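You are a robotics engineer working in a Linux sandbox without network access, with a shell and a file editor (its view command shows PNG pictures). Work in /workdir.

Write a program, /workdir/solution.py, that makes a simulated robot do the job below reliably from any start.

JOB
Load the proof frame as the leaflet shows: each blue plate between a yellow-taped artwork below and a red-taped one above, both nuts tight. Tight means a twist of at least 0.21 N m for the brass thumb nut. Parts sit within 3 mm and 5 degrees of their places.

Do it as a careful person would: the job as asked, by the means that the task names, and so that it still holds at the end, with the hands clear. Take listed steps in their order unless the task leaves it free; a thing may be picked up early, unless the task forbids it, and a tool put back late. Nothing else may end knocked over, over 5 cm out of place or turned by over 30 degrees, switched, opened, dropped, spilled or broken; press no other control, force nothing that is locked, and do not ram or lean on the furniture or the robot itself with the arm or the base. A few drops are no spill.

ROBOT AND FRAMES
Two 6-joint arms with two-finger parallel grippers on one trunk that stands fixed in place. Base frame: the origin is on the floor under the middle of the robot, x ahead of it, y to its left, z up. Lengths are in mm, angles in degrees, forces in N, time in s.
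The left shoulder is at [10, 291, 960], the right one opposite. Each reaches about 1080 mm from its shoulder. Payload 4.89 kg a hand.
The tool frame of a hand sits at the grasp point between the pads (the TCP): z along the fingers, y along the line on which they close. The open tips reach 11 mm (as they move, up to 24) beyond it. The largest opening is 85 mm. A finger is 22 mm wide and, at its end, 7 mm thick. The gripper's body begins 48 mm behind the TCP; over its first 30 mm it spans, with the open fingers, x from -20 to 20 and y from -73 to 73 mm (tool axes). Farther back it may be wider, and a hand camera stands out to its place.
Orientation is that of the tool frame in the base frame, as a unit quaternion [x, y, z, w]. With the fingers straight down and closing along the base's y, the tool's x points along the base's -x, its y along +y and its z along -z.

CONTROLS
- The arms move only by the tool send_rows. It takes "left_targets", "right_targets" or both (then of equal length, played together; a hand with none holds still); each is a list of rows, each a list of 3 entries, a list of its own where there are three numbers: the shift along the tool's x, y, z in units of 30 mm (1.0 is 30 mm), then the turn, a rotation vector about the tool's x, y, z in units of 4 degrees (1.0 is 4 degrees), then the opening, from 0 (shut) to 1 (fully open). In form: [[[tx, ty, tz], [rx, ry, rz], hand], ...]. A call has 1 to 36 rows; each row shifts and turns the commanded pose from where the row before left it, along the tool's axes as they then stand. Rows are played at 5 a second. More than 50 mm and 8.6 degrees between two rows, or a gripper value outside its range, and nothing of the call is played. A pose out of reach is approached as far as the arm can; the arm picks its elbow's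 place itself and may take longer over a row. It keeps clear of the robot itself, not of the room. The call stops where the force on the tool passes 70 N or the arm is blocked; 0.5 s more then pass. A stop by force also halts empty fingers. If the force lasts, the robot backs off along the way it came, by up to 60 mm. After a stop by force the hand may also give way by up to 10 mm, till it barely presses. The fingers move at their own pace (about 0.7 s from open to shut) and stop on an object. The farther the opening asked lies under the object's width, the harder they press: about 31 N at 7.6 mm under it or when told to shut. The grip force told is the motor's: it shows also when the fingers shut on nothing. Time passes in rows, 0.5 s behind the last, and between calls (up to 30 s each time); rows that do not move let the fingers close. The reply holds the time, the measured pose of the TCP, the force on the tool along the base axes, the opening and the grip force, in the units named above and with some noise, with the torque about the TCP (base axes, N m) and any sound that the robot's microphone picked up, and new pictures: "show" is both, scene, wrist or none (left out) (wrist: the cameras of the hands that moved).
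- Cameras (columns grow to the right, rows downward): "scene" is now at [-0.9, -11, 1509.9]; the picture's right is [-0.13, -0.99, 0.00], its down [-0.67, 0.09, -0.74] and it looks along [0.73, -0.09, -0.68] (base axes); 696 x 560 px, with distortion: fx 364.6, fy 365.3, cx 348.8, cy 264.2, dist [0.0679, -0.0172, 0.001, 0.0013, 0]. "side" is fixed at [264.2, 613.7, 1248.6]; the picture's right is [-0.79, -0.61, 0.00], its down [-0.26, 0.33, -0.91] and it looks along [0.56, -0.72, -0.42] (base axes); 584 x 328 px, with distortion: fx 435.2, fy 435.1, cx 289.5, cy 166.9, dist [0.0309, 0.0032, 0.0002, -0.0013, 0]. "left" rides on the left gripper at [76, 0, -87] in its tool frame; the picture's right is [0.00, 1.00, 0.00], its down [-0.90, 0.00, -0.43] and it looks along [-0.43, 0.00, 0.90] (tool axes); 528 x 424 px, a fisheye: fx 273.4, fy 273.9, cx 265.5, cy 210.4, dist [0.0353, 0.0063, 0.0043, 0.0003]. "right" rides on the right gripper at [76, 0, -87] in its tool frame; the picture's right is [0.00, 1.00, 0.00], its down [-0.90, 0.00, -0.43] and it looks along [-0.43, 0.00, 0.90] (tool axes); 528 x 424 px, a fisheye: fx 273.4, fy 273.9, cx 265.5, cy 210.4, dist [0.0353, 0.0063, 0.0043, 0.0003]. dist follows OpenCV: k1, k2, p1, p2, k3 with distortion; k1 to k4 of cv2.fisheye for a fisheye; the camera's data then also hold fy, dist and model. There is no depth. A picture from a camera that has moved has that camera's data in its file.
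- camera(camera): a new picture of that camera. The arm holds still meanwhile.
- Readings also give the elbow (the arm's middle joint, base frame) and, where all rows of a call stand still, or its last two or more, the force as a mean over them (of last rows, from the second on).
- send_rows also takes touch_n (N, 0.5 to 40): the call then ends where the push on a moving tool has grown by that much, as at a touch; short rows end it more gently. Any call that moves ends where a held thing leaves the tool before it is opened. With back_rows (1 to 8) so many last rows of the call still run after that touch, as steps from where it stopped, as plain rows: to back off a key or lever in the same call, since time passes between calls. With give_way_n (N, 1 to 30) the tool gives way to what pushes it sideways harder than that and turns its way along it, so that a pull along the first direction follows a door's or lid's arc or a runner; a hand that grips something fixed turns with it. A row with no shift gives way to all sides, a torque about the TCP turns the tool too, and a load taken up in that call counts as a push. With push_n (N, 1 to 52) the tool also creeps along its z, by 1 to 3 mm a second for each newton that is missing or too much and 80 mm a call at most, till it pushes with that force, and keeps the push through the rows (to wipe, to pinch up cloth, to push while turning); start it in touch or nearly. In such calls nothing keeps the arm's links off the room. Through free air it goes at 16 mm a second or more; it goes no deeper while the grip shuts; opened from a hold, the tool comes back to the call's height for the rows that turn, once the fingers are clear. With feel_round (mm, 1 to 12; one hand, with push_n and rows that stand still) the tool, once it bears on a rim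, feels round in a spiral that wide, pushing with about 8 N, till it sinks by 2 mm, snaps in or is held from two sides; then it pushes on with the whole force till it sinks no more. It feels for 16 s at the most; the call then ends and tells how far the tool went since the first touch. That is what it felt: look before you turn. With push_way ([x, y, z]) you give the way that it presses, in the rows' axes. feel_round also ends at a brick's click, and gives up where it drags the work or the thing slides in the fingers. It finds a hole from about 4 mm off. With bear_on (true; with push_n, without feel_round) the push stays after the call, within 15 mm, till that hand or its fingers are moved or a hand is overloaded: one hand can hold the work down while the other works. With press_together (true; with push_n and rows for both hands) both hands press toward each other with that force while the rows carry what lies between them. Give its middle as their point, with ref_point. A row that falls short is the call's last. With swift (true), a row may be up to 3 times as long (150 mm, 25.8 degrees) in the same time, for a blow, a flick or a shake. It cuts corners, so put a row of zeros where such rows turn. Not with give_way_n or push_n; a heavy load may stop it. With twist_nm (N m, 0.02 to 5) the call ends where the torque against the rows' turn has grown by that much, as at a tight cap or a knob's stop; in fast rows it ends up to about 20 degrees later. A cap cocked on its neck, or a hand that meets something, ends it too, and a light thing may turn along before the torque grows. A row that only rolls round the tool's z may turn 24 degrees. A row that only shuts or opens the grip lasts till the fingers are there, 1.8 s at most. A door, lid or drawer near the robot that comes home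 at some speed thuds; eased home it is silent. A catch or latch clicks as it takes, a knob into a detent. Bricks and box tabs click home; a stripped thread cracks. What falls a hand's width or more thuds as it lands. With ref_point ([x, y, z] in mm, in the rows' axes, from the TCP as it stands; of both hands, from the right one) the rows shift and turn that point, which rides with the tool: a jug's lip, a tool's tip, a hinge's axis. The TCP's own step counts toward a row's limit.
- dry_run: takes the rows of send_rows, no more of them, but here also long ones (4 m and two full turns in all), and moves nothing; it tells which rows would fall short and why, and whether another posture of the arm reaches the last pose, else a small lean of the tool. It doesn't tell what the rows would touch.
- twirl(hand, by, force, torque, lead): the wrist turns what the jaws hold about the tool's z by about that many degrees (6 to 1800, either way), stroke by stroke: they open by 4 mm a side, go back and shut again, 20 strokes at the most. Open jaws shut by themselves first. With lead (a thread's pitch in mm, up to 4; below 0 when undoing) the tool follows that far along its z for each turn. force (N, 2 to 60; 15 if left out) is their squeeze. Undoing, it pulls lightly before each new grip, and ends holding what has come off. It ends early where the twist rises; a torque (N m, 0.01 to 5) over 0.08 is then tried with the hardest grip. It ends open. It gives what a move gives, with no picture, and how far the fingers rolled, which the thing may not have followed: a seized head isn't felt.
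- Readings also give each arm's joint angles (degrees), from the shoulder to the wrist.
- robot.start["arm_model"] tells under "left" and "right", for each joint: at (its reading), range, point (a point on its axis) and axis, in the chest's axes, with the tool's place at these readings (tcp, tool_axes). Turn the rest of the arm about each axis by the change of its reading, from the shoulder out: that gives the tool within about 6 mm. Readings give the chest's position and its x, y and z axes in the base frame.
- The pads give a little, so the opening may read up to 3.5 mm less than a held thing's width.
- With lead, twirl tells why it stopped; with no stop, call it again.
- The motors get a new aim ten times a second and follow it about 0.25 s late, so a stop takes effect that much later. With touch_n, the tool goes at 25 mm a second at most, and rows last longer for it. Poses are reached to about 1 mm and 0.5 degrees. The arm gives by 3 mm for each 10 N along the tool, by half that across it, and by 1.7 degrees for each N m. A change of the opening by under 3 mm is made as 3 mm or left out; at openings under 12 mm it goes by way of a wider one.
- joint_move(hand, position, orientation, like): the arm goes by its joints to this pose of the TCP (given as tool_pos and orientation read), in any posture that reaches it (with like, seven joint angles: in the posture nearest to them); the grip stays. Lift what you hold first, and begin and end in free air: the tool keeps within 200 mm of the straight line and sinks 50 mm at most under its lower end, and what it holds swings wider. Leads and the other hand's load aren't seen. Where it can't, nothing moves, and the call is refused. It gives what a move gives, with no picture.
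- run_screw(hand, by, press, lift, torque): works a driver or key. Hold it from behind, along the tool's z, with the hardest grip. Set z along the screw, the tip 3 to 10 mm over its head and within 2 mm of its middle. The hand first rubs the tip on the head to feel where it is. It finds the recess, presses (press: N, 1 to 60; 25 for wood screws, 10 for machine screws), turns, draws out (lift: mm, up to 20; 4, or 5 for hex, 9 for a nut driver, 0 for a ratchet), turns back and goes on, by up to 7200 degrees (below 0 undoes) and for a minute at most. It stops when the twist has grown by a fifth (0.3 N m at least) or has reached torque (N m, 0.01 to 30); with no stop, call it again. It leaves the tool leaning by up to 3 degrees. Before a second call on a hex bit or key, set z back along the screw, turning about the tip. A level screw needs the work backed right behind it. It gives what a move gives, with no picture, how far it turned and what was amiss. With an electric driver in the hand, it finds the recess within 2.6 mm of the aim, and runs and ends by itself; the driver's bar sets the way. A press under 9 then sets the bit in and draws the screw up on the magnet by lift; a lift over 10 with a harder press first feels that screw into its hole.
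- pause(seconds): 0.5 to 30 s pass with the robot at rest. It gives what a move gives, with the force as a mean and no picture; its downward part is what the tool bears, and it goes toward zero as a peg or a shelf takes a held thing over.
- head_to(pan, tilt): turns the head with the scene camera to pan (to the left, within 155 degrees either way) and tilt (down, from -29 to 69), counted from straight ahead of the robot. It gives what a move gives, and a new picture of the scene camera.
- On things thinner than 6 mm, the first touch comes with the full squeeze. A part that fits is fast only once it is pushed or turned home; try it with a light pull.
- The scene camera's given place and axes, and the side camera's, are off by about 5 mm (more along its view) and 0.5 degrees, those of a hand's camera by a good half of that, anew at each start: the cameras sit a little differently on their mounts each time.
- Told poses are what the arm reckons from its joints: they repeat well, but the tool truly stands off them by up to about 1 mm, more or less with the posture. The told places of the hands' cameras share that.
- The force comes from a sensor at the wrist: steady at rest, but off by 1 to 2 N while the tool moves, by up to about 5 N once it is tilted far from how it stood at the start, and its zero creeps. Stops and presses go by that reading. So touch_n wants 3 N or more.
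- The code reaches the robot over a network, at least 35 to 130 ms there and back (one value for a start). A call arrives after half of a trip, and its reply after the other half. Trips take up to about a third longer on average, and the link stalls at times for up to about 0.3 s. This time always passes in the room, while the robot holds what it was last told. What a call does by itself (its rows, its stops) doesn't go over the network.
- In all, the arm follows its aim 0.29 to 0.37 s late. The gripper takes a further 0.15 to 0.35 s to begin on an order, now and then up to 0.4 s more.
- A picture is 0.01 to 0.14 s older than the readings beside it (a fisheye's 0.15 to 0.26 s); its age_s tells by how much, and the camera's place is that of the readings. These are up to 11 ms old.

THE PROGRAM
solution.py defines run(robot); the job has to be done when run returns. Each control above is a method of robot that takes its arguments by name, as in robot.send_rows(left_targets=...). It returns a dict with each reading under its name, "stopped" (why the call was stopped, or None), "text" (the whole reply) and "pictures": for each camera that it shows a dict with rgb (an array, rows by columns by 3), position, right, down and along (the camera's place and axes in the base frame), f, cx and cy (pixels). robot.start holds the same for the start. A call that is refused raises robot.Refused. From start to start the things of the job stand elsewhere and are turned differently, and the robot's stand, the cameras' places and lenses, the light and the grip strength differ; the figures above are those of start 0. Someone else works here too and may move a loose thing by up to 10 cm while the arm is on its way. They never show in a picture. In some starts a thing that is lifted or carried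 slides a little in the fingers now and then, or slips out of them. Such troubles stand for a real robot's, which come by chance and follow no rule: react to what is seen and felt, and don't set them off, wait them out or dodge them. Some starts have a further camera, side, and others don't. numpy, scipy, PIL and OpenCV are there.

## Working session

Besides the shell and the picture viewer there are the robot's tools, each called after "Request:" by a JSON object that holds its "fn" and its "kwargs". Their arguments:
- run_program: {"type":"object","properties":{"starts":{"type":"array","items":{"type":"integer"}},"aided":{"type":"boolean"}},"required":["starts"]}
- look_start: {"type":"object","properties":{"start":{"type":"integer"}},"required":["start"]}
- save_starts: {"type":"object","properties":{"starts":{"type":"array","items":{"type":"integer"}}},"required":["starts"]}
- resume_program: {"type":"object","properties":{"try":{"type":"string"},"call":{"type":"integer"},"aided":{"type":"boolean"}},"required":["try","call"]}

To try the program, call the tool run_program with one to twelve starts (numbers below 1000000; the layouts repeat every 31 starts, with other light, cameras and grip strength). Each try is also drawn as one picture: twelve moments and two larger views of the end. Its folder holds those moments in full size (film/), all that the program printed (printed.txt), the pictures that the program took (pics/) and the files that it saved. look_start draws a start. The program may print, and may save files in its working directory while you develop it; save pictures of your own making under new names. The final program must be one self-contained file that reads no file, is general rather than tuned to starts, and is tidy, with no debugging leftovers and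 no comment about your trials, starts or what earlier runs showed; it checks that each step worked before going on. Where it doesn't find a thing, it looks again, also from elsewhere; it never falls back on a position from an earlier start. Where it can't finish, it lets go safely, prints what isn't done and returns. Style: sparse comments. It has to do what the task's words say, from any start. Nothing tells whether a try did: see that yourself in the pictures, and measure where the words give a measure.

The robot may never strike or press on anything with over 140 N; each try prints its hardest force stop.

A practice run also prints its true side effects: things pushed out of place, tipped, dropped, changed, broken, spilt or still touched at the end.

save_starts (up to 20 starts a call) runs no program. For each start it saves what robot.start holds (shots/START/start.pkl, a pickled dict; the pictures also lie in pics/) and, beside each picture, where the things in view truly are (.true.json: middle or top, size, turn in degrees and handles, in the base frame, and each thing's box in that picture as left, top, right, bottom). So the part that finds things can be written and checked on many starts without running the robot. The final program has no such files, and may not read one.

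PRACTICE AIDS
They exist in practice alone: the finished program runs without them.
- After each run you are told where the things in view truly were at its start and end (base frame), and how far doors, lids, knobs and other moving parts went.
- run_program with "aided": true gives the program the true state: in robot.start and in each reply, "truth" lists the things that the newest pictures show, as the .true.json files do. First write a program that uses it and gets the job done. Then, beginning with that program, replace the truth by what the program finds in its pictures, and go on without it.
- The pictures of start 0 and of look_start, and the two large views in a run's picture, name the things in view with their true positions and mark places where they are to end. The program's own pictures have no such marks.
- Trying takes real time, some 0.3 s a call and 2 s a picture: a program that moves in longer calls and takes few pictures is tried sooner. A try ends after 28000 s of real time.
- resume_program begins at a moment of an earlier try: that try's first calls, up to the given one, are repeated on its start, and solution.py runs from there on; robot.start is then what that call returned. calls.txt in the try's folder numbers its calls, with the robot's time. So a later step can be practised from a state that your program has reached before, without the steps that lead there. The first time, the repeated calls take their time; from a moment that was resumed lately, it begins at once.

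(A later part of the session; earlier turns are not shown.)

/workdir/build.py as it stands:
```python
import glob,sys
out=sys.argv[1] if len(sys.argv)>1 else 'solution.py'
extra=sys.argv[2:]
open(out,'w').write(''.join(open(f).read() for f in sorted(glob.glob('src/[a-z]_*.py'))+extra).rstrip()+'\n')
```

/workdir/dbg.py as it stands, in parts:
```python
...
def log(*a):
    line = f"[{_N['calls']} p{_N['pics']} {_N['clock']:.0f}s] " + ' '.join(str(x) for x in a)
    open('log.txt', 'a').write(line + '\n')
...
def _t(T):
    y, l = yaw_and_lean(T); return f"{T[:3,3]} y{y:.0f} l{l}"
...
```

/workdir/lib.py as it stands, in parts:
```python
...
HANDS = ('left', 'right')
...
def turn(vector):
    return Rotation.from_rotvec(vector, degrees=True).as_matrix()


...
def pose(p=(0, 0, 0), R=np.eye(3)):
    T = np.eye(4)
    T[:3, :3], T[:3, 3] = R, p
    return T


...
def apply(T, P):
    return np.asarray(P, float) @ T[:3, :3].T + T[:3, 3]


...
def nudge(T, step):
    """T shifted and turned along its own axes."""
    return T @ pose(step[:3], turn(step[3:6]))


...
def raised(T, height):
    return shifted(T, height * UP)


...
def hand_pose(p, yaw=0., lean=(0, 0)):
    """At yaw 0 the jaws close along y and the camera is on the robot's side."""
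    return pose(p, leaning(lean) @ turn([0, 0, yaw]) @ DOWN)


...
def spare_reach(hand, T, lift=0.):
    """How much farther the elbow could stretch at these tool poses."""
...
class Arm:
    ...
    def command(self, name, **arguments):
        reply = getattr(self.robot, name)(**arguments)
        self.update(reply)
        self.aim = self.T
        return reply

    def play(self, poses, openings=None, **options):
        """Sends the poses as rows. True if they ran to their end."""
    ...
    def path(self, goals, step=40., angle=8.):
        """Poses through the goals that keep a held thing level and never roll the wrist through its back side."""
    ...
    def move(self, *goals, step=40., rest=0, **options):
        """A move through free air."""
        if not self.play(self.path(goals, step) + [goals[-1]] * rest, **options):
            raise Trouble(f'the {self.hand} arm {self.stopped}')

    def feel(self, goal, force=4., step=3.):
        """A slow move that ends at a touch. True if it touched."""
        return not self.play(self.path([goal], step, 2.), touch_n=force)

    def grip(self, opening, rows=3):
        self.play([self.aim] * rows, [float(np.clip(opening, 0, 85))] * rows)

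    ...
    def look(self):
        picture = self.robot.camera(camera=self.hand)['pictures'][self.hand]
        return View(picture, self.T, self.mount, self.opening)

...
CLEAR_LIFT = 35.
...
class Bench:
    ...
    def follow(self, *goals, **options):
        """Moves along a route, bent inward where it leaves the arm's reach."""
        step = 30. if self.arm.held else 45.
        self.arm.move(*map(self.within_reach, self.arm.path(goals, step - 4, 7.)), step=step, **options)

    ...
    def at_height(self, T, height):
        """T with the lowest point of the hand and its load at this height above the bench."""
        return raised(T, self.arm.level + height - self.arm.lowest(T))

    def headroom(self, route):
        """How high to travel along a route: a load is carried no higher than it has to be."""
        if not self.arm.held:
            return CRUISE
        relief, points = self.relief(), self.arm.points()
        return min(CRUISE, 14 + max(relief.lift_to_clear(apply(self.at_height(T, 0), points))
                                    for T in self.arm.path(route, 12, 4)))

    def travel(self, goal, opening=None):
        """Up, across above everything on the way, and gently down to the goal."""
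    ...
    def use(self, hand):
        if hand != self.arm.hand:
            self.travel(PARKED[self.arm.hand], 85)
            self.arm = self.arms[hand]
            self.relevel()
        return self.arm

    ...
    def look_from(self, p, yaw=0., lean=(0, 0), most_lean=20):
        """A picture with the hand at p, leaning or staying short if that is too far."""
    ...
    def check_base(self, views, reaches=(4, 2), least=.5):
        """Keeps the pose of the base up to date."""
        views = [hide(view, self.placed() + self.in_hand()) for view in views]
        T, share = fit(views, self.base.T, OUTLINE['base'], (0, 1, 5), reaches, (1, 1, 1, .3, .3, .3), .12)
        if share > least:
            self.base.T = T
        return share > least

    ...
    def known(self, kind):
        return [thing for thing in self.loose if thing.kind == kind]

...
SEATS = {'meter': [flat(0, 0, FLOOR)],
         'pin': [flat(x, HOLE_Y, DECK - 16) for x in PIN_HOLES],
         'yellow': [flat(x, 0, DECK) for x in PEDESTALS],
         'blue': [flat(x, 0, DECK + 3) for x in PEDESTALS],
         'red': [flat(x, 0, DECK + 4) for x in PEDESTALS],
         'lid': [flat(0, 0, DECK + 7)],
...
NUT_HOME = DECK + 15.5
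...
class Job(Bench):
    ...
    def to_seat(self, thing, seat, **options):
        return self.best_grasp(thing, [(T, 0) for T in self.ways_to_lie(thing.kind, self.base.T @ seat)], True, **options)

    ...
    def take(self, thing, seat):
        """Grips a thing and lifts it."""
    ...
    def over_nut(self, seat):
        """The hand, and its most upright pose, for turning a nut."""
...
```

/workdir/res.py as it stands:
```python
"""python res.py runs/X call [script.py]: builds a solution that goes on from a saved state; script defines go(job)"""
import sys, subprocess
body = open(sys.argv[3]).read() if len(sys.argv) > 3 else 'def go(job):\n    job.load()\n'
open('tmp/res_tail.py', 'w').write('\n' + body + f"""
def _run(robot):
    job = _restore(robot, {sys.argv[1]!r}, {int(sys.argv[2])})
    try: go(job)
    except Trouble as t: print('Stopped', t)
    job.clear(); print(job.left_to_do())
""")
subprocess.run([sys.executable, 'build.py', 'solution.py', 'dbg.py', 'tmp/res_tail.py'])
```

```bash
cd /workdir && grep -n "== tighten" -A400 runs/024_start5/log.txt | cut -c1-260 | head -70
```

```text
184:[307 p70 562s] == tighten [-182.     0.    52.5]
185-[309 p71 564s]   base True [ 820.1 -193.5  740.8] y-93.9 t0.0
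186-[312 p71 633s]     twirl {'hand': 'right', 'by': 1080, 'lead': 1.25, 'torque': 0.2} [832.0, -11.6, 818.9] F [-0.1, -0.1, -0.1] op 43.7 None 1030.0
187-[313 p71 696s]     twirl {'hand': 'right', 'by': 1080, 'lead': 1.25, 'torque': 0.2} [831.5, -11.6, 815.5] F [-0.6, 1.0, -0.5] op 42.6 None 900.0
188-[314 p71 733s]     twirl {'hand': 'right', 'by': 1080, 'lead': 1.25, 'torque': 0.2} [831.7, -11.3, 815.1] F [-0.1, 0.3, 0.5] op 42.9 the twist at the wrist rose to the torque asked for 227.0
189-[323 p71 750s]   wrench 0.220 z 815.4
190-[324 p71 764s]     twirl {'hand': 'right', 'by': 1080, 'lead': 1.25, 'torque': 0.2} [832.1, -12.6, 815.4] F [0.0, -0.2, 0.3] op 43.7 the twist at the wrist rose to the torque asked for 20.0
191-[333 p71 782s]   wrench 0.200 z 815.3
192-[334 p71 796s]     twirl {'hand': 'right', 'by': 1080, 'lead': 1.25, 'torque': 0.2} [832.3, -11.9, 815.3] F [-0.4, -0.3, -0.3] op 43.7 the twist at the wrist rose to the torque asked for 19.0
193-[343 p71 814s]   wrench 0.240 z 815.3
194-[344 p71 828s]     twirl {'hand': 'right', 'by': 1080, 'lead': 1.25, 'torque': 0.2} [832.3, -11.9, 815.3] F [0.0, -0.3, -0.3] op 43.7 the twist at the wrist rose to the torque asked for 20.0
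195-[353 p71 846s]   wrench 0.230 z 815.4
196-[354 p71 860s]     twirl {'hand': 'right', 'by': 1080, 'lead': 1.25, 'torque': 0.2} [832.3, -11.9, 815.4] F [0.5, 0.1, -0.3] op 43.7 the twist at the wrist rose to the torque asked for 20.0
197-[363 p71 878s]   wrench 0.230 z 815.5
198-[364 p71 892s]     twirl {'hand': 'right', 'by': 1080, 'lead': 1.25, 'torque': 0.2} [832.3, -11.9, 815.6] F [0.4, 0.5, 0.2] op 43.7 the twist at the wrist rose to the torque asked for 20.0
199-[373 p71 910s]   wrench 0.200 z 815.6
200-[373 p71 910s] TROUBLE a thumb nut does not get tight
201-[373 p71 910s] RECOVER
202:[376 p72 914s] == tighten [182.    0.   52.5]
203-[378 p73 916s]   base True [ 819.2 -193.5  740.8] y-93.8 t0.0
204-[381 p73 986s]     twirl {'hand': 'right', 'by': 1080, 'lead': 1.25, 'torque': 0.2} [807.2, -374.7, 818.8] F [0.1, 0.2, 0.4] op 43.7 None 1060.0
205-[382 p73 1050s]     twirl {'hand': 'right', 'by': 1080, 'lead': 1.25, 'torque': 0.2} [807.4, -375.0, 815.7] F [-0.4, 0.3, 0.2] op 42.6 None 900.0
206-[383 p73 1085s]     twirl {'hand': 'right', 'by': 1080, 'lead': 1.25, 'torque': 0.2} [807.3, -374.9, 815.2] F [0.2, 0.7, -0.5] op 42.6 the twist at the wrist rose to the torque asked for 201.0
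207-[388 p73 1095s]   wrench 0.360 z 815.3
208:[388 p73 1095s] == tighten [-182.     0.    52.5]
209-[391 p74 1099s]   base True [ 820.3 -193.2  740.8] y-94.0 t0.0
210-[394 p74 1104s]     twirl {'hand': 'right', 'by': 1080, 'lead': 1.25, 'torque': 0.2} [832.8, -11.8, 825.2] F [-0.2, 0.0, -0.7] op 0.0 the jaws are shut, and hold nothing 0.0
211-[396 p74 1108s] TROUBLE the thumb nut is not on its stud
212-[396 p74 1108s] RECOVER
213:[400 p75 1113s] == tighten [-182.     0.    52.5]
214-[402 p76 1116s]   base True [ 820.  -193.5  740.8] y-94.0 t0.0
215-[405 p76 1122s]     twirl {'hand': 'right', 'by': 1080, 'lead': 1.25, 'torque': 0.2} [832.4, -11.7, 825.4] F [1.0, -0.4, 0.0] op 0.0 the grip shut on nothing 0.0
216-[407 p76 1125s] TROUBLE the thumb nut is not on its stud
217-[407 p76 1125s] RECOVER
218:[411 p77 1130s] == tighten [-182.     0.    52.5]
219-[413 p78 1133s]   base True [ 819.7 -193.6  740.8] y-94.0 t0.0
220-[416 p78 1140s]     twirl {'hand': 'right', 'by': 1080, 'lead': 1.25, 'torque': 0.2} [832.5, -12.0, 825.4] F [0.4, 0.8, 0.0] op 0.0 the jaws are shut, and hold nothing 0.0
221-[418 p78 1143s] TROUBLE the thumb nut is not on its stud
222-[418 p78 1143s] RECOVER
223:[422 p79 1148s] == tighten [-182.     0.    52.5]
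224-[424 p80 1151s]   base True [ 819.8 -193.5  740.8] y-94.0 t0.0
225-[427 p80 1157s]     twirl {'hand': 'right', 'by': 1080, 'lead': 1.25, 'torque': 0.2} [832.1, -11.9, 825.3] F [-0.4, 0.2, -0.2] op 0.0 the jaws are shut, and hold nothing 0.0
226-[429 p80 1160s] TROUBLE the thumb nut is not on its stud
227-[429 p80 1160s] RECOVER
228:[433 p81 1166s] == tighten [-182.     0.    52.5]
229-[435 p82 1169s]   base True [ 819.8 -193.5  740.8] y-94.0 t0.0
230-[438 p82 1175s]     twirl {'hand': 'right', 'by': 1080, 'lead': 1.25, 'torque': 0.2} [831.9, -11.9, 825.4] F [-0.7, 0.0, -0.5] op 0.0 the jaws are shut, and hold nothing 0.0
231-[440 p82 1178s] TROUBLE the thumb nut is not on its stud
232-[440 p82 1178s] RECOVER
233:[444 p83 1184s] == tighten [-182.     0.    52.5]
234-[446 p84 1187s]   base True [ 820.1 -193.9  740.8] y-93.9 t0.0
235-[449 p84 1192s]     twirl {'hand': 'right', 'by': 1080, 'lead': 1.25, 'torque': 0.2} [832.4, -11.9, 825.4] F [0.5, 0.8, -0.3] op 0.0 the grip shut on nothing 0.0
236-[451 p84 1195s] TROUBLE the thumb nut is not on its stud
237-[451 p84 1195s] RECOVER
238-[456 p85 1204s] end 2265 cpu 28
```

```bash
cd /workdir && for r in 9 11 8 10; do echo "#### $r"; grep -n "TROUBLE" -B7 -A8 runs/024_start$r/log.txt | cut -c1-230; done
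```

```text
#### 9
160-[267 p61 506s]   lies_right lid True [ 0.5 -0.8 -0.4]
161-[267 p61 506s] == bring nut
162-[267 p61 506s] plan nut [ 714.4 -265.5  739.6] y0.0 t0.0 -> right c0 [ 714.4 -265.5  767.6] y0 l[-0. -0.] o46 hold[ 0.  0. 28.] goal [ 882.1 -248.9  792.1] y0.0 t0.0
163-[270 p62 510s]   refit nut [ 714.1 -265.9  739.6] y0.0 t0.0 d [-0.3 -0.4  0. ] [0. 0. 0.] 0.94
164-[270 p62 510s] plan nut [ 714.1 -265.9  739.6] y0.0 t0.0 -> right c0 [ 714.1 -265.9  767.6] y0 l[-0. -0.] o46 hold[ 0.  0. 28.] goal [ 882.1 -248.9  792.1] y0.0 t0.0
165-[278 p63 522s]   took nut op 28.8 hold [-0.1  0.  28.1]
166-[280 p63 524s]     send_rows {} [798.3, -257.7, 849.4] F [-1.0, 0.5, -0.3] op 0.0 stopped in row 4 (right hand): the held thing left the tool; the commanded pose is now the measured one 
167:[280 p63 524s] TROUBLE the right arm stopped in row 4 (right hand): the held thing left the tool; the commanded pose is now the measured one
168-[280 p63 524s] RECOVER
169-[283 p64 528s]   find nut ['[ 747.  -101.5  739.6] y0.0 t0.0 s0.94', '[ 747.4 -263.2  739.6] y0.0 t0.0 s0.91']
170-[283 p64 528s]   refit nut [ 747.  -101.5  739.6] y0.0 t0.0 d [-0.5  0.3  0. ] [0. 0. 0.] 0.94
171-[283 p64 528s] == bring nut
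172-[283 p64 528s] plan nut [ 747.4 -263.2  739.6] y0.0 t0.0 -> right c0 [ 747.4 -263.2  767.6] y0 l[-0. -0.] o46 hold[ 0.  0. 28.] goal [ 882.1 -248.9  792.1] y0.0 t0.0
173-[286 p65 531s]   refit nut [ 747.2 -262.9  739.6] y0.0 t0.0 d [-0.2  0.3  0. ] [0. 0. 0.] 0.96
174-[286 p65 531s] plan nut [ 747.2 -262.9  739.6] y0.0 t0.0 -> right c0 [ 747.2 -262.9  767.6] y0 l[-0. -0.] o46 hold[ 0.  0. 28.] goal [ 882.1 -248.9  792.1] y0.0 t0.0
175-[294 p66 544s]   took nut op 28.0 hold [ 0.1  0.  28. ]
#### 11
110-[180 p44 344s] plan blue [820.   70.2 755.5] y-87.7 t0.4 -> right c23 [820.   70.2 769.2] y92 l[-0. -0.] o70 hold[-0.1 -0.  13.8] goal [ 828.4 -183.9  773.4] y-94.3 t0.0
111-[183 p45 349s]   refit blue [820.2  70.3 755.4] y-87.8 t0.3 d [-0.   0.3 -0.1] [-0.3 -0.3 -0. ] 1.0
112-[183 p45 349s] plan blue [820.2  70.3 755.4] y-87.8 t0.3 -> right c23 [820.2  70.3 769. ] y92 l[-0. -0.] o70 hold[-0.  -0.1 13.6] goal [ 828.4 -183.9  773.4] y-94.3 t0.0
113-[191 p46 362s]   refit blue [819.8  70.2 784.8] y-87.6 t0.2 d [-0.   0.1 -0.1] [ 0.2  0.1 -0.1] 0.99
114-[191 p46 362s]   refit blue [819.8  70.2 784.8] y-87.6 t0.2 d [-0.   0.1 -0.1] [ 0.2  0.1 -0.1] 0.99
115-[191 p46 362s]   took blue op 56.0 hold [ 0.  -0.1 14.2]
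116-[193 p46 366s]     send_rows {} [826.1, -140.7, 830.4] F [0.6, -0.1, 0.6] op 0.0 stopped in row 9 (right hand): the held thing left the tool; the commanded pose is now the measured one 
117:[193 p46 366s] TROUBLE the right arm stopped in row 9 (right hand): the held thing left the tool; the commanded pose is now the measured one
118-[193 p46 366s] RECOVER
119-[197 p47 372s]   find nut ['[ 712.3 -330.4  741.4] y0.0 t0.0 s1.00']
120-[197 p47 372s]   refit nut [ 669.4 -411.2  741.4] y0.0 t0.0 d [ 0.7 -0.2  0. ] [0. 0. 0.] 1.0
121-[197 p47 372s]   refit nut [ 712.3 -330.4  741.4] y0.0 t0.0 d [ 0.5 -0.2  0. ] [0. 0. 0.] 1.0
122-[197 p47 372s]   find blue ['[ 814.6 -372.3  775.5] y-94.3 t0.9 s0.88', '[772.9 -60.4 754.6] y-133.7 t10.0 s0.84']
123-[197 p47 372s] == bring blue
124-[197 p47 372s] plan blue [772.9 -60.4 754.6] y-133.7 t10.0 -> right c54 [803.2 -27.4 763.1] y46 l[-2.9  2.8] o70 hold[-43.7   0.9  13. ] goal [ 828.4 -183.9  773.4] y-94.3 t0.0
125-[200 p48 378s]   refit blue [773.6 -58.8 752. ] y-134.0 t9.9 d [-1.9 -1.  -2.3] [-0.2  0.  -0.3] 1.0
#### 8
173-[292 p66 574s]   insert True err [ 0.3 -0.4 -0.3] [ 0.  -0.2  0.1]
174-[295 p67 578s]   refit nut [ 814.1 -323.2  792.9] y-91.8 t0.0 d [ 0.1 -0.3  0. ] [0. 0. 0.] 0.74
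175-[295 p67 578s]   lies_right nut True [ 0.1 -0.3  0. ]
176-[295 p67 578s] == bring nut
177-[295 p67 578s] plan nut [ 681.3 -168.   740.4] y0.0 t0.0 -> right c1 [ 681.3 -168.   768.4] y0 l[-0. -0.] o46 hold[ 0.  0. 28.] goal [825.5  40.7 792.9] y-1.8 t0.0
178-[298 p68 582s]   refit nut [ 681.3 -167.6  740.4] y0.0 t0.0 d [-0.1  0.4  0. ] [0. 0. 0.] 0.96
179-[298 p68 582s] plan nut [ 681.3 -167.6  740.4] y0.0 t0.0 -> right c1 [ 681.3 -167.6  768.4] y0 l[-0. -0.] o46 hold[ 0.  0. 28.] goal [825.5  40.7 792.9] y-1.8 t0.0
180:[303 p68 592s] TROUBLE the grip missed the thumb nut
181-[303 p68 592s] RECOVER
182-[307 p69 598s]   find nut ['[ 672.2 -260.5  740.4] y0.0 t0.0 s0.70']
183-[307 p69 598s]   refit nut [ 681.3 -167.6  740.4] y0.0 t0.0 d [0. 0. 0.] [0. 0. 0.] 0.0
184-[307 p69 598s] == bring nut
185-[307 p69 598s] plan nut [ 672.2 -260.5  740.4] y0.0 t0.0 -> right c1 [ 672.2 -260.5  768.4] y0 l[-0. -0.] o46 hold[ 0.  0. 28.] goal [825.5  40.7 792.9] y-1.8 t0.0
186-[310 p70 601s]   refit nut [ 672.6 -260.7  740.4] y0.0 t0.0 d [ 0.4 -0.2  0. ] [0. 0. 0.] 1.0
187-[310 p70 601s] plan nut [ 672.6 -260.7  740.4] y0.0 t0.0 -> right c1 [ 672.6 -260.7  768.4] y0 l[-0. -0.] o46 hold[ 0.  0. 28.] goal [825.5  40.7 792.9] y-1.8 t0.0
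188-[318 p71 615s]   took nut op 28.4 hold [ 0.6  0.  27.7]
#### 10
161-[268 p62 522s] SWEEP ('nut', array([ 726.3, -183.1,  739.9]))
162-[270 p63 524s]   find nut ['[ 703.6 -270.9  739.9] y0.0 t0.0 s0.78', '[ 719.  -202.5  739.9] y0.0 t0.0 s0.75']
163-[270 p63 524s]   refit nut [ 719.  -202.4  739.9] y0.0 t0.0 d [-0.1 -1.3  0. ] [0. 0. 0.] 0.75
164-[270 p63 524s] plan nut [ 703.6 -270.9  739.9] y0.0 t0.0 -> right c0 [ 703.6 -270.9  768. ] y0 l[-0. -0.] o46 hold[ 0.  0. 28.] goal [ 838.7 -364.6  792.4] y3.9 t0.0
165-[273 p64 528s]   refit nut [ 703.5 -272.1  739.9] y0.0 t0.0 d [-0.1 -1.1  0. ] [0. 0. 0.] 0.98
166-[273 p64 528s] plan nut [ 703.5 -272.1  739.9] y0.0 t0.0 -> right c0 [ 703.5 -272.1  768. ] y0 l[-0. -0.] o46 hold[ 0.  0. 28.] goal [ 838.7 -364.6  792.4] y3.9 t0.0
167-[280 p64 540s]     send_rows {} [703.9, -272.1, 782.7] F [0.6, -0.5, -1.8] op 0.0 stopped in row 1 (right hand): the held thing left the tool; the commanded pose is now the measured one 
168:[280 p64 540s] TROUBLE the right arm stopped in row 1 (right hand): the held thing left the tool; the commanded pose is now the measured one
169-[280 p64 540s] RECOVER
170-[284 p65 545s]   find nut ['[ 703.5 -274.8  739.9] y0.0 t0.0 s0.75', '[ 718.9 -203.2  739.9] y0.0 t0.0 s0.64']
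171-[284 p65 545s]   refit nut [ 718.9 -203.2  739.9] y0.0 t0.0 d [-0.  -0.7  0. ] [0. 0. 0.] 0.64
172-[284 p65 545s] == bring nut
173-[284 p65 545s] plan nut [ 703.5 -274.8  739.9] y0.0 t0.0 -> right c0 [ 703.5 -274.8  768. ] y0 l[-0. -0.] o46 hold[ 0.  0. 28.] goal [ 838.7 -364.6  792.4] y3.9 t0.0
174-[287 p66 548s]   refit nut [ 703.7 -275.   739.9] y0.0 t0.0 d [ 0.3 -0.2  0. ] [0. 0. 0.] 0.96
175-[287 p66 548s] plan nut [ 703.7 -275.   739.9] y0.0 t0.0 -> right c0 [ 703.7 -275.   768. ] y0 l[-0. -0.] o46 hold[ 0.  0. 28.] goal [ 838.7 -364.6  792.4] y3.9 t0.0
176-[295 p67 561s]   took nut op 28.8 hold [ 0.5  0.  28.1]
--
179-[300 p68 570s]   insert True err [ 0.1 -0.  -0.8] [ 0.   0.  -0.1]
180-[303 p69 574s]   refit nut [ 838.7 -364.6  792.4] y-86.2 t0.0 d [ 0.1 -0.5  0. ] [0. 0. 0.] 0.76
181-[303 p69 574s]   lies_right nut True [ 0.1 -0.5  0. ]
182-[303 p69 574s] == bring nut
183-[303 p69 574s] plan nut [ 718.9 -203.2  739.9] y0.0 t0.0 -> right c0 [ 718.9 -203.2  768. ] y0 l[-0. -0.] o46 hold[ 0.  0. 28.] goal [814.8  -1.3 792.4] y3.8 t0.0
184-[306 p70 578s]   refit nut [ 719.1 -203.1  739.9] y0.0 t0.0 d [0.2 0.1 0. ] [0. 0. 0.] 0.96
185-[306 p70 578s] plan nut [ 719.1 -203.1  739.9] y0.0 t0.0 -> right c0 [ 719.1 -203.1  768. ] y0 l[-0. -0.] o46 hold[ 0.  0. 28.] goal [814.8  -1.3 792.4] y3.8 t0.0
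186:[311 p70 588s] TROUBLE the grip missed the thumb nut
187-[311 p70 588s] RECOVER
188-[315 p71 593s]   find nut ['[ 665.5 -166.5  739.9] y0.0 t0.0 s0.87']
189-[315 p71 593s]   refit nut [ 719.1 -203.1  739.9] y0.0 t0.0 d [0. 0. 0.] [0. 0. 0.] 0.0
190-[315 p71 593s] == bring nut
191-[315 p71 593s] plan nut [ 665.5 -166.5  739.9] y0.0 t0.0 -> right c0 [ 665.5 -166.5  768. ] y0 l[-0. -0.] o46 hold[ 0.  0. 28.] goal [814.8  -1.3 792.4] y3.8 t0.0
192-[318 p72 596s]   refit nut [ 664.9 -167.2  739.9] y0.0 t0.0 d [-0.6 -0.7  0. ] [0. 0. 0.] 0.96
193-[318 p72 596s] plan nut [ 664.9 -167.2  739.9] y0.0 t0.0 -> right c0 [ 664.9 -167.2  768. ] y0 l[-0. -0.] o46 hold[ 0.  0. 28.] goal [814.8  -1.3 792.4] y3.8 t0.0
194-[326 p73 609s]   took nut op 28.4 hold [-0.   0.  27.8]
```

```bash
cd /workdir && ls runs/024_start5 && sed -n '314,335p;384,390p' runs/024_start5/calls.txt | cut -c1-300
```

```text
calls.txt
film
film.png
log.txt
pics
printed.txt
solution.py
states.pkl
views.pkl
314 733.0 s twirl
315 734.9 s send_rows
316 737.2 s send_rows
317 738.9 s send_rows
318 740.7 s send_rows
319 742.4 s send_rows
320 744.1 s send_rows
321 745.8 s send_rows
322 747.5 s send_rows
323 749.9 s send_rows
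324 763.6 s twirl
325 766.8 s send_rows
326 769.1 s send_rows
327 770.8 s send_rows
328 772.5 s send_rows
329 774.3 s send_rows
330 776.0 s send_rows
331 777.7 s send_rows
332 779.4 s send_rows
333 781.5 s send_rows
334 795.6 s twirl
335 798.8 s send_rows
384 1086.6 s send_rows
385 1089.2 s send_rows
386 1090.9 s send_rows
387 1092.6 s send_rows
388 1094.7 s send_rows
389 1095.7 s send_rows
390 1098.6 s send_rows
```

```bash
cd /workdir && grep -h "wrench" runs/0{16,17,22,24}_start*/log.txt | cut -c1-100 | awk '{print $5, $7}' | tr '\n' ';'; grep -c . runs/024_start5/log.txt; sed -n 165,186p runs/024_start5/log.txt | cut -c1-220
```

```text
0.321 815.1;0.340 814.7;0.300 813.8;0.270 814.1;0.420 813.5;0.240 813.1;0.319 812.9;0.230 813.5;0.300 813.1;0.020 813.9;0.320 813.9;0.270 813.2;0.369 812.8;0.519 813.3;0.339 813.1;0.390 814.8;0.310 814.8;0.260 814.8;0.410 812.7;0.391 814.5;0.252 814.7;0.051 815.0;0.400 814.2;0.050 814.4;0.430 813.7;0.220 815.4;0.200 815.3;0.240 815.3;0.230 815.4;0.230 815.5;0.200 815.6;0.360 815.3;0.299 813.9;0.210 813.0;0.290 812.6;0.540 813.9;0.419 813.2;238
[271 p63 503s]   refit nut [ 689.8 -317.   740.8] y0.0 t0.0 d [-0.9 -0.   0. ] [0. 0. 0.] 0.94
[271 p63 503s] plan nut [ 689.8 -317.   740.8] y0.0 t0.0 -> right c0 [ 689.8 -317.   768.8] y0 l[-0. -0.] o46 hold[ 0.  0. 28.] goal [ 807.5 -374.9  793.3] y-3.9 t0.0
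[279 p64 515s]   took nut op 28.1 hold [ 0.4  0.  27.3]
[282 p65 518s]   base True [ 819.8 -193.4  740.8] y-93.9 t0.0
[284 p65 524s]     send_rows {'touch_n': 4.5} [807.4, -375.0, 820.0] F [-0.4, 0.1, 0.6] op 28.1 stopped in row 17 (right hand): the force on the tool changed by as much as was asked; the commanded pose now  
[284 p65 524s]   insert True err [-0.4 -0.1 -0.6] [ 0.1 -0.1 -0.2]
[287 p66 528s]   refit nut [ 807.1 -374.8  793.3] y-93.9 t0.0 d [-0.1 -0.2  0. ] [0. 0. 0.] 0.8
[287 p66 528s]   lies_right nut True [-0.1 -0.2  0. ]
[287 p66 528s] == bring nut
[287 p66 528s] plan nut [ 690.  -223.3  740.8] y0.0 t0.0 -> right c0 [ 690.  -223.3  768.8] y0 l[-0. -0.] o46 hold[ 0.  0. 28.] goal [832.4 -11.8 793.3] y-3.9 t0.0
[290 p67 532s]   refit nut [ 689.6 -223.9  740.8] y0.0 t0.0 d [-0.4 -0.6  0. ] [0. 0. 0.] 0.92
[290 p67 532s] plan nut [ 689.6 -223.9  740.8] y0.0 t0.0 -> right c0 [ 689.6 -223.9  768.8] y0 l[-0. -0.] o46 hold[ 0.  0. 28.] goal [832.4 -11.8 793.3] y-3.9 t0.0
[298 p68 544s]   took nut op 28.9 hold [ 0.1  0.  28.3]
[301 p69 548s]   base True [ 820.1 -193.8  740.8] y-93.9 t0.0
[303 p69 553s]     send_rows {'touch_n': 4.5} [832.6, -12.1, 829.3] F [-0.7, 0.6, -0.2] op 28.9 stopped in row 14 (right hand): the force on the tool changed by as much as was asked; the commanded pose now  
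[304 p69 559s]     send_rows {'push_n': 9, 'feel_round': 3.5} [832.9, -11.9, 820.5] F [0.8, 0.9, 1.3] op 28.1 stopped in row 6 (right hand): it sank and bears again, or is held from two sides; the commanded pose is now t
[304 p69 559s]   insert True err [ 0.8  0.2 -1.1] [ 0.5 -0.8 -0.9]
[307 p70 562s]   refit nut [832.  -11.7 793.3] y-93.9 t0.0 d [-0.4 -0.6  0. ] [0. 0. 0.] 0.82
[307 p70 562s]   lies_right nut True [-0.4 -0.6  0. ]
[307 p70 562s] == tighten [-182.     0.    52.5]
[309 p71 564s]   base True [ 820.1 -193.5  740.8] y-93.9 t0.0
[312 p71 633s]     twirl {'hand': 'right', 'by': 1080, 'lead': 1.25, 'torque': 0.2} [832.0, -11.6, 818.9] F [-0.1, -0.1, -0.1] op 43.7 None 1030.0
```

```bash
cd /workdir && cat > tmp/wr1.py <<'EOF'
def go(job):
    arm = job.arm; rb = job.robot
    def show(tag):
        r = rb.pause(seconds=.5); h = arm.hand
        m = np.array(r[h + '_moment'])
        log(tag, _t(arm.T), 'tw %.3f' % -(m @ arm.T[:3, 2]), 'M', r[h + '_moment'], 'F', r[h + '_force'], 'op', r[h + '_opening'], 'gf', r[h + '_gripper_force'], 'now %.3f' % -(arm.moment @ arm.T[:3, 2]))
    def wrench(tag, n=5, step=2):
        show(tag + ' open')
        arm.grip(0, 6); show(' shut')
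        for _ in range(n):
            arm.play([nudge(arm.aim, [0, 0, 0, 0, 0, step * k]) for k in range(1, 6)]); show('  turned')
        arm.grip(44, 5)
    seat = SEATS['nut'][0]
    hand, T = job.over_nut(seat); log(hand, _t(T), [spare_reach(h, hand_pose(T[:3, 3])) for h in HANDS])
    T = raised(T, arm.T[2, 3] - T[2, 3]); arm.asked = arm.opening
    arm.move(T, rest=1); arm.look()
    wrench('plain')
    arm.move(raised(T, -2), rest=1); wrench('lower', 3)
    arm.move(raised(T, 2), rest=1); wrench('higher', 3)
    arm.move(nudge(T, [0, 0, 0, 0, 0, -45]), rest=1); wrench('yawed', 3)
    arm.move(T, rest=1)
    r = arm.command('twirl', hand=hand, by=90, lead=1.25, torque=.3); log(r['text'])
    arm.asked = arm.opening
    job.use('left')
    arm = job.arm
    hand, T2 = job.over_nut(seat); log(hand, _t(T2))
    T2 = hand_pose(T2[:3, 3]); T2[:2, 3] = (job.base.T @ seat)[:2, 3]
    T2 = raised(T2, NUT_HOME - seat[2, 3])
    job.travel(raised(T2, 45), 44); job.check_base([arm.look()])
    T2[:2, 3] = (job.base.T @ seat)[:2, 3]
    arm.feel(T2, 5, 4)
    wrench('left', 4)
EOF
python res.py runs/024_start5 307 tmp/wr1.py
```

```text
(no output)
```

Request:
{"fn": "resume_program", "kwargs": {"try": "runs/024_start5", "call": 314}}

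```text
start 5: the program ran to its end; ended at 865 s after 72 calls; force stops 0; side effects: none; picture: runs/025_start5/film.png
truly, at the start (base frame, mm): proof frame base middle [819.0, -193.0, 771.0], turned -94.0 degrees; yellow-taped lower artwork middle [698.0, 116.0, 755.0], turned -89.0 degrees; red-taped upper artwork middle [907.0, 118.0, 755.0], turned -88.0 degrees; small blue test plate middle [799.0, 120.0, 754.0], turned -93.0 degrees; register pin middle [700.0, -23.0, 757.0], turned -90.0 degrees; register pin middle [700.0, -68.0, 757.0], turned -90.0 degrees; yellow-taped lower artwork middle [909.0, -519.0, 755.0], turned -88.0 degrees; red-taped upper artwork middle [826.0, -516.0, 755.0], turned -86.0 degrees; small blue test plate middle [710.0, -522.0, 754.0], turned -89.0 degrees; register pin middle [700.0, -113.0, 757.0], turned -90.0 degrees; register pin middle [700.0, -158.0, 757.0], turned -90.0 degrees; orange light meter middle [696.0, -405.0, 750.0], turned 39.0 degrees; clear pressure lid middle [940.0, -200.0, 758.0], turned -90.0 degrees; brass thumb nut middle [689.0, -224.0, 747.0], turned -144.0 degrees; brass thumb nut middle [690.0, -317.0, 747.0], turned -166.0 degrees
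truly, at the end (base frame, mm): proof frame base middle [820.0, -193.0, 771.0], turned -94.0 degrees; yellow-taped lower artwork middle [826.0, -98.0, 770.0], turned -94.0 degrees; red-taped upper artwork middle [826.0, -99.0, 774.0], turned -94.0 degrees; small blue test plate middle [826.0, -99.0, 772.0], turned -94.0 degrees; register pin middle [846.0, -39.0, 770.0], turned -4.0 degrees; register pin middle [837.0, -160.0, 770.0], turned -49.0 degrees; yellow-taped lower artwork middle [813.0, -288.0, 770.0], turned -94.0 degrees; red-taped upper artwork middle [814.0, -288.0, 774.0], turned -94.0 degrees; small blue test plate middle [814.0, -288.0, 772.0], turned -94.0 degrees; register pin middle [833.0, -229.0, 770.0], turned -155.0 degrees; register pin middle [825.0, -350.0, 770.0], turned -19.0 degrees; orange light meter middle [820.0, -193.0, 763.0], turned 125.0 degrees; clear pressure lid middle [820.0, -193.0, 780.0], turned -94.0 degrees; brass thumb nut middle [832.0, -12.0, 792.0], turned -156.0 degrees; brass thumb nut middle [807.0, -375.0, 799.0], turned -171.0 degrees; red mesh tin middle [755.0, 640.0, 749.0], turned -90.0 degrees
['tightening 2 x thumb nut']
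```

```bash
cd /workdir && cut -c1-250 runs/025_start5/log.txt
```

```text
[309 p2 0s] right [832.6 -12.2 821.3] y0 l[-0. -0.] [np.float64(30.0934795310327), np.float64(41.778375294545754)]
[312 p3 736s] plain open [832.  -11.9 815.3] y0 l[-0.   0.2] tw 0.020 M [-0.09, 0.08, 0.02] F [0.5, 0.6, -0.6] op 42.9 gf 0.0 now 0.010
[314 p3 740s]  shut [832.  -11.5 815.4] y0 l[-0.   0.1] tw 0.000 M [-0.05, 0.02, 0.0] F [-0.5, 2.4, 0.3] op 28.9 gf 22.2 now 0.060
[316 p3 742s]   turned [832.2 -11.6 815.4] y-10 l[ 0.1 -0.2] tw 0.040 M [0.05, 0.06, 0.04] F [0.2, 0.2, 0.8] op 28.9 gf 22.2 now 0.100
[318 p3 745s]   turned [832.3 -11.6 815.3] y-19 l[-0. -0.] tw 0.130 M [-0.01, 0.01, 0.13] F [0.1, 0.1, 1.0] op 28.1 gf 22.9 now 0.220
[320 p3 748s]   turned [832.2 -11.6 815.2] y-29 l[-0. -0.] tw 0.130 M [0.02, -0.06, 0.13] F [0.5, 0.5, -0.4] op 28.9 gf 22.8 now 0.200
[322 p3 751s]   turned [832.2 -11.7 815.2] y-39 l[-0. -0.] tw 0.030 M [0.09, -0.09, 0.03] F [-0.3, 0.1, -0.2] op 28.9 gf 22.5 now 0.100
[324 p3 754s]   turned [832.1 -11.8 815.2] y-49 l[-0. -0.] tw 0.090 M [0.03, -0.14, 0.09] F [-0.2, 0.3, 0.0] op 28.1 gf 22.8 now 0.190
[327 p3 759s] lower open [833.  -12.6 813.2] y-0 l[-0. -0.] tw 0.010 M [-0.02, 0.07, 0.01] F [0.5, 0.1, 0.2] op 44.5 gf 0.1 now 0.010
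[329 p3 763s]  shut [833.  -11.6 813.3] y-0 l[-0.  -0.1] tw -0.010 M [-0.04, 0.07, -0.01] F [0.7, 2.5, 0.5] op 28.9 gf 22.8 now 0.030
[331 p3 766s]   turned [832.7 -11.9 813.1] y-10 l[ 0.1 -0.4] tw 0.061 M [0.11, -0.07, 0.06] F [-0.3, 2.9, -0.7] op 28.9 gf 23.1 now 0.110
[333 p3 769s]   turned [832.6 -11.9 813.2] y-20 l[-0.1  0. ] tw 0.140 M [0.06, -0.02, 0.14] F [-1.1, 3.6, -0.4] op 28.1 gf 23.3 now 0.200
[335 p3 771s]   turned [833.1 -12.3 813.1] y-30 l[-0.  -0.1] tw 0.190 M [-0.12, -0.01, 0.19] F [0.8, 1.1, 0.0] op 28.9 gf 22.8 now 0.230
[338 p3 776s] higher open [833.  -12.3 817.1] y-0 l[ 0.1 -0.1] tw 0.010 M [-0.06, 0.0, 0.01] F [0.0, 0.4, 0.1] op 44.1 gf 0.0 now 0.020
[340 p3 780s]  shut [833.  -11.7 817.3] y-0 l[-0.  -0.2] tw 0.020 M [-0.02, 0.03, 0.02] F [1.0, 3.2, -0.1] op 28.9 gf 22.9 now 0.010
[342 p3 782s]   turned [832.7 -11.7 817.2] y-10 l[-0.2  0. ] tw 0.090 M [-0.09, -0.05, 0.09] F [0.5, 3.8, 0.3] op 28.9 gf 23.0 now 0.100
[344 p3 785s]   turned [832.7 -11.8 817.3] y-20 l[-0.2  0. ] tw 0.130 M [0.07, -0.01, 0.13] F [-1.1, 3.2, -0.5] op 28.1 gf 22.7 now 0.160
[346 p3 788s]   turned [832.7 -12.  817.3] y-30 l[-0.3  0.1] tw 0.139 M [0.13, -0.13, 0.14] F [0.2, 3.0, 0.1] op 28.9 gf 22.9 now 0.230
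[349 p3 794s] yawed open [832.7 -12.7 815. ] y45 l[0.1 0.1] tw 0.020 M [-0.01, 0.03, 0.02] F [0.1, 0.1, 0.3] op 44.1 gf 0.1 now 0.020
[351 p3 798s]  shut [832.  -11.9 815.3] y45 l[0.2 0.2] tw -0.029 M [0.08, 0.15, -0.03] F [-1.6, 2.0, -0.1] op 28.5 gf 22.6 now -0.030
[353 p3 800s]   turned [832.1 -11.9 815.2] y36 l[ 0.2 -0.2] tw 0.260 M [-0.07, 0.05, 0.26] F [-2.7, 2.8, 0.6] op 28.5 gf 22.7 now 0.290
[355 p3 803s]   turned [832.2 -11.8 815.1] y25 l[ 0.1 -0.1] tw 0.100 M [0.02, 0.06, 0.1] F [-2.4, 2.5, 0.3] op 28.9 gf 22.8 now 0.180
[357 p3 806s]   turned [832.5 -11.7 815.1] y15 l[ 0.2 -0.1] tw -0.050 M [-0.02, 0.0, -0.05] F [-2.5, 3.8, 1.0] op 28.5 gf 22.7 now 0.020
[360 p3 829s]     twirl {'hand': 'right', 'by': 90, 'lead': 1.25, 'torque': 0.3} [831.9, -12.1, 815.3] F [0.2, 0.0, -0.4] op 44.1 None 90.0
[360 p3 829s] clock: 828.6
left_tool_pos: [450.4, 501.1, 998.1]
left_orientation: [-0.002, 1.0, -0.002, -0.002]
left_force: [-0.6, 0.0, 0.1]
left_mean force: [-0.72, -0.25, 0.08]
left_moment: [0.0, -0.07, 0.0]
left_opening: 85.1
left_gripper_force: 0.2
left_joint angles: [-31.5, -12.5, 0.0, 122.5, 109.7, 89.9, -31.2]
left_elbow: [-14.9, 366.0, 1375.0]
right_tool_pos: [831.9, -12.1, 815.3]
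right_orientation: [0.732, 0.681, -0.002, 0.003]
right_force: [0.2, 0.0, -0.4]
right_mean force: [0.07, -0.23, -0.55]
right_moment: [-0.02, 0.03, 0.0]
right_opening: 44.1
right_gripper_force: 0.1
right_joint angles: [19.1, 63.9, 0.0, 39.3, 103.2, 90.4, 113.3]
right_elbow: [418.1, -288.0, 1146.9]
chest position: [-0.1, 0.1, 960.0]
chest axes: [[1.0, 0.0, 0.0], [0.0, 1.0, 0.0], [0.0, 0.0, 1.0]]
head pan, tilt: [-12.1, 42.1]
fingers rolled: 90.0
strokes: 3
[362 p3 834s] left [832.6 -12.2 821.4] y0 l[-0. -0.]
[364 p4 838s]   base True [ 820.3 -193.6  740.9] y-93.9 t0.0
[366 p4 842s] left open [832.6 -12.  813.8] y0 l[-0.   0.1] tw 0.020 M [0.0, -0.16, 0.02] F [-1.1, 0.1, 0.7] op 44.1 gf 0.1 now 0.010
[368 p4 846s]  shut [832.6 -11.7 813.3] y0 l[-0.   0.1] tw 0.030 M [0.16, -0.18, 0.03] F [-0.5, 1.0, 0.0] op 28.9 gf 22.6 now 0.070
[370 p4 849s]   turned [833.  -11.6 813.2] y-10 l[ 0.1 -0. ] tw 0.060 M [-0.1, -0.07, 0.06] F [-0.9, 0.2, 0.7] op 28.9 gf 22.9 now 0.120
[372 p4 852s]   turned [832.9 -11.7 813.2] y-20 l[ 0.1 -0. ] tw 0.060 M [-0.09, -0.08, 0.06] F [-0.9, -0.6, 0.1] op 28.1 gf 22.4 now 0.150
[374 p4 854s]   turned [832.9 -11.8 813.1] y-30 l[ 0.1 -0. ] tw 0.180 M [0.0, -0.02, 0.18] F [-0.2, -0.2, 0.0] op 28.9 gf 22.7 now 0.220
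[376 p4 857s]   turned [832.8 -11.9 813.1] y-40 l[ 0.1 -0. ] tw 0.040 M [-0.04, -0.01, 0.04] F [-0.6, -0.2, 0.1] op 28.9 gf 23.1 now 0.120
[379 p4 865s] end 379 cpu 1
```

```bash
cd /workdir && cat > tmp/wr1.py <<'EOF'
def go(job):
    arm = job.arm; rb = job.robot
    seat = SEATS['nut'][0]
    hand, T = job.over_nut(seat)
    T = raised(T, arm.T[2, 3] - T[2, 3]); arm.asked = arm.opening
    def tw(): return -(arm.moment @ arm.T[:3, 2])
    for step, targets in ((2, (.22, .25, .28, .31, .34)), (5, (.25, .28, .31, .34, .37)), (10, (.28, .31, .34, .37))):
        for target in targets:
            arm.move(nudge(T, [0, 0, 0, 0, 0, -20]), rest=1); zero = tw()
            arm.grip(0, 6); t0 = tw()
            ran = arm.play([nudge(arm.aim, [0, 0, 0, 0, 0, step * k]) for k in range(1, 1 + 70 // step)], twist_nm=target + zero - t0)
            log('step', step, 'target', target, 'zero %.2f t0 %.2f' % (zero, t0), 'slipped' if ran else 'REACHED', _t(arm.T), 'after %.2f' % tw())
            arm.grip(44, 5)
EOF
python res.py runs/024_start5 307 tmp/wr1.py
```

```text
(no output)
```

Request:
{"fn": "resume_program", "kwargs": {"try": "runs/024_start5", "call": 314}}

```text
start 5: the program ran to its end; ended at 877 s after 60 calls; force stops 0; side effects: none; picture: runs/026_start5/film.png
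truly, at the start (base frame, mm): proof frame base middle [819.0, -193.0, 771.0], turned -94.0 degrees; yellow-taped lower artwork middle [698.0, 116.0, 755.0], turned -89.0 degrees; red-taped upper artwork middle [907.0, 118.0, 755.0], turned -88.0 degrees; small blue test plate middle [799.0, 120.0, 754.0], turned -93.0 degrees; register pin middle [700.0, -23.0, 757.0], turned -90.0 degrees; register pin middle [700.0, -68.0, 757.0], turned -90.0 degrees; yellow-taped lower artwork middle [909.0, -519.0, 755.0], turned -88.0 degrees; red-taped upper artwork middle [826.0, -516.0, 755.0], turned -86.0 degrees; small blue test plate middle [710.0, -522.0, 754.0], turned -89.0 degrees; register pin middle [700.0, -113.0, 757.0], turned -90.0 degrees; register pin middle [700.0, -158.0, 757.0], turned -90.0 degrees; orange light meter middle [696.0, -405.0, 750.0], turned 39.0 degrees; clear pressure lid middle [940.0, -200.0, 758.0], turned -90.0 degrees; brass thumb nut middle [689.0, -224.0, 747.0], turned -144.0 degrees; brass thumb nut middle [690.0, -317.0, 747.0], turned -166.0 degrees
truly, at the end (base frame, mm): proof frame base middle [820.0, -193.0, 771.0], turned -94.0 degrees; yellow-taped lower artwork middle [826.0, -98.0, 770.0], turned -94.0 degrees; red-taped upper artwork middle [826.0, -99.0, 774.0], turned -94.0 degrees; small blue test plate middle [826.0, -99.0, 772.0], turned -94.0 degrees; register pin middle [846.0, -39.0, 770.0], turned -4.0 degrees; register pin middle [837.0, -160.0, 770.0], turned -49.0 degrees; yellow-taped lower artwork middle [813.0, -288.0, 770.0], turned -94.0 degrees; red-taped upper artwork middle [814.0, -288.0, 774.0], turned -94.0 degrees; small blue test plate middle [814.0, -288.0, 772.0], turned -94.0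 degrees; register pin middle [825.0, -350.0, 770.0], turned -19.0 degrees; orange light meter middle [820.0, -193.0, 763.0], turned 125.0 degrees; clear pressure lid middle [820.0, -193.0, 780.0], turned -94.0 degrees; brass thumb nut middle [832.0, -12.0, 792.0], turned -156.0 degrees; brass thumb nut middle [807.0, -375.0, 799.0], turned -171.0 degrees; red mesh tin middle [755.0, 640.0, 749.0], turned -90.0 degrees
['tightening 2 x thumb nut']
```

```bash
cd /workdir && grep -v send_rows runs/026_start5/log.txt | cut -c1-200; grep -m2 send_rows runs/026_start5/log.txt | cut -c1-260
```

```text
[312 p2 739s] step 2 target 0.22 zero -0.00 t0 -0.06 REACHED [832.1 -11.7 815.6] y9 l[0.1 0. ] after -0.05
[316 p2 747s] step 2 target 0.25 zero 0.02 t0 -0.03 REACHED [832.7 -11.7 815.2] y8 l[-0.   0.1] after -0.01
[320 p2 755s] step 2 target 0.28 zero -0.00 t0 -0.06 REACHED [832.2 -11.7 815. ] y8 l[-0.1 -0.1] after 0.00
[324 p2 763s] step 2 target 0.31 zero 0.01 t0 0.03 REACHED [832.4 -11.7 815.1] y9 l[ 0.  -0.2] after -0.05
[328 p2 778s] step 2 target 0.34 zero 0.01 t0 -0.02 slipped [832.5 -12.  815.1] y-50 l[ 0.  -0.3] after 0.17
[332 p2 788s] step 5 target 0.25 zero 0.00 t0 -0.06 REACHED [832.4 -11.6 815. ] y7 l[0.2 0.1] after -0.00
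[336 p2 795s] step 5 target 0.28 zero 0.01 t0 0.01 REACHED [832.7 -11.5 815.1] y8 l[-0.1 -0. ] after 0.01
[340 p2 805s] step 5 target 0.31 zero 0.01 t0 -0.01 slipped [832.3 -12.  815.2] y-49 l[ 0.1 -0. ] after 0.14
[344 p2 817s] step 5 target 0.34 zero -0.00 t0 -0.03 slipped [832.3 -11.9 815.2] y-50 l[ 0.1 -0. ] after 0.16
[348 p2 829s] step 5 target 0.37 zero 0.02 t0 0.02 slipped [832.8 -12.3 815.2] y-50 l[-0. -0.] after 0.12
[352 p2 839s] step 10 target 0.28 zero 0.01 t0 -0.02 slipped [832.4 -12.3 815.4] y-50 l[-0. -0.] after 0.13
[356 p2 849s] step 10 target 0.31 zero 0.01 t0 -0.02 slipped [832.7 -12.4 815.3] y-50 l[0.  0.1] after 0.11
[360 p2 860s] step 10 target 0.34 zero 0.00 t0 -0.03 slipped [833.  -12.7 815.4] y-50 l[-0.2  0.2] after 0.12
[364 p2 870s] step 10 target 0.37 zero 0.00 t0 -0.03 slipped [832.6 -12.3 815.2] y-50 l[-0. -0.] after 0.13
[367 p2 877s] end 320 cpu 1
[312 p2 739s]     send_rows {'twist_nm': np.float64(0.2795380945116977)} [832.1, -11.7, 815.6] F [-0.1, 0.8, 0.3] op 28.1 stopped in row 7 (right hand): the torque grew by the amount asked; the commanded pose is now the measured one 
[316 p2 747s]     send_rows {'twist_nm': np.float64(0.3001660860052464)} [832.7, -11.7, 815.2] F [-0.3, 1.4, -0.4] op 28.5 stopped in row 8 (right hand): the torque grew by the amount asked; the commanded pose is now the measured one 
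```

```bash
cd /workdir && cat > tmp/drop1.py <<'EOF'
def go(job):
    B = job.base.T; L = job.arm.level
    def tumble(kind, p, height, roll):
        thing = job.known(kind)[0]
        job.take(thing, SEATS[kind][0]); arm = job.arm
        job.travel(job.at_height(pose((*p, 0), arm.aim[:3, :3]), 50))
        T = hand_pose((*p, 0), 0, (0, 0)) @ pose(R=turn([0, roll, 0])); T = job.at_height(T, height)
        held, arm.held = arm.held, None
        arm.move(raised(T, 40)); arm.feel(T)
        arm.grip(arm.opening + 25, 8)
        job.follow(raised(arm.aim, 60))
    def slip(kind, i, share):
        thing = job.known(kind)[0]; seat = SEATS[kind][i]
        job.take(thing, seat); arm = job.arm
        goal = raised(job.to_seat(thing, seat, hands=[arm.hand], holding=True).goal @ arm.hold, CLEAR_LIFT)
        h = job.headroom([goal]); a, b = job.at_height(arm.aim, h), job.at_height(goal, h)
        job.follow(a)
        way = arm.path([b], 26, 7); n = len(way); k = max(0, int(share * n) - 3)
        log('slip', kind, 'height', h, 'rows', n, 'at', k, way[min(k + 3, n - 1)][:3, 3])
        arm.play(way, [0] * k + [25] * (n - k)); arm.held = None; arm.asked = 85
        job.look_from(apply(B, (seat[0, 3] * .6, -90, 190)))
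    for i, share in ((1, .3), (0, .5), (2, .5), (3, .7)):
        slip('pin', i, share)
    tumble('meter', (690, -170), 6, -65)
    tumble('nut', (690, -340), 6, -70)
    tumble('nut', (790, -300), 25, -80)
    for p, z in (((0, -70), 210), ((-80, -70), 130), ((60, -100), 130), ((180, -150), 130)):
        job.look_from(apply(B, (*p, z)))
    job.look_from(apply(B, (-80, -40, 110)), -90)
    job.look_from(apply(B, (140, -100, 100)), 90)
EOF
python res.py runs/022_start9 34 tmp/drop1.py
```

```text
(no output)
```

Request:
{"fn": "resume_program", "kwargs": {"try": "runs/022_start9", "call": 34}}

```text
start 9: the program ran to its end; ended at 297 s after 127 calls; force stops 0; side effects: none; picture: runs/027_start9/film.png
truly, at the start (base frame, mm): proof frame base middle [882.0, -67.0, 771.0], turned -90.0 degrees; yellow-taped lower artwork middle [749.0, 254.0, 755.0], turned -88.0 degrees; red-taped upper artwork middle [955.0, 235.0, 755.0], turned -90.0 degrees; small blue test plate middle [870.0, 252.0, 754.0], turned -88.0 degrees; register pin middle [750.0, 77.0, 757.0], turned -90.0 degrees; register pin middle [750.0, 32.0, 757.0], turned -90.0 degrees; yellow-taped lower artwork middle [937.0, -449.0, 755.0], turned -87.0 degrees; red-taped upper artwork middle [856.0, -417.0, 755.0], turned -88.0 degrees; small blue test plate middle [778.0, -452.0, 754.0], turned -91.0 degrees; register pin middle [750.0, -13.0, 757.0], turned -90.0 degrees; register pin middle [750.0, -58.0, 757.0], turned -90.0 degrees; orange light meter middle [767.0, -207.0, 750.0], turned 79.0 degrees; clear pressure lid middle [990.0, -100.0, 758.0], turned -90.0 degrees; brass thumb nut middle [747.0, -102.0, 747.0], turned 62.0 degrees; brass thumb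 nut middle [714.0, -266.0, 747.0], turned -142.0 degrees
truly, at the end (base frame, mm): proof frame base middle [882.0, -67.0, 771.0], turned -90.0 degrees; yellow-taped lower artwork middle [749.0, 254.0, 755.0], turned -88.0 degrees; red-taped upper artwork middle [955.0, 235.0, 755.0], turned -90.0 degrees; small blue test plate middle [870.0, 252.0, 754.0], turned -88.0 degrees; register pin middle [806.0, -103.0, 744.0], turned -140.0 degrees; register pin middle [786.0, -94.0, 744.0], turned 45.0 degrees; yellow-taped lower artwork middle [937.0, -449.0, 755.0], turned -87.0 degrees; red-taped upper artwork middle [856.0, -417.0, 755.0], turned -88.0 degrees; small blue test plate middle [778.0, -452.0, 754.0], turned -91.0 degrees; register pin middle [773.0, 9.0, 751.0], turned -28.0 degrees; register pin middle [779.0, -98.0, 744.0], turned 45.0 degrees; orange light meter middle [739.0, -155.0, 750.0], turned 37.0 degrees; clear pressure lid middle [990.0, -100.0, 758.0], turned -90.0 degrees; brass thumb nut middle [715.0, -288.0, 747.0], turned -165.0 degrees; brass thumb nut middle [681.0, -344.0, 747.0], turned -120.0 degrees
['1 x light meter', '4 x register pin', '2 x yellow-taped artwork', '2 x blue plate', '2 x red-taped artwork', '1 x lid', '2 x thumb nut', 'tightening 2 x thumb nut']
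```

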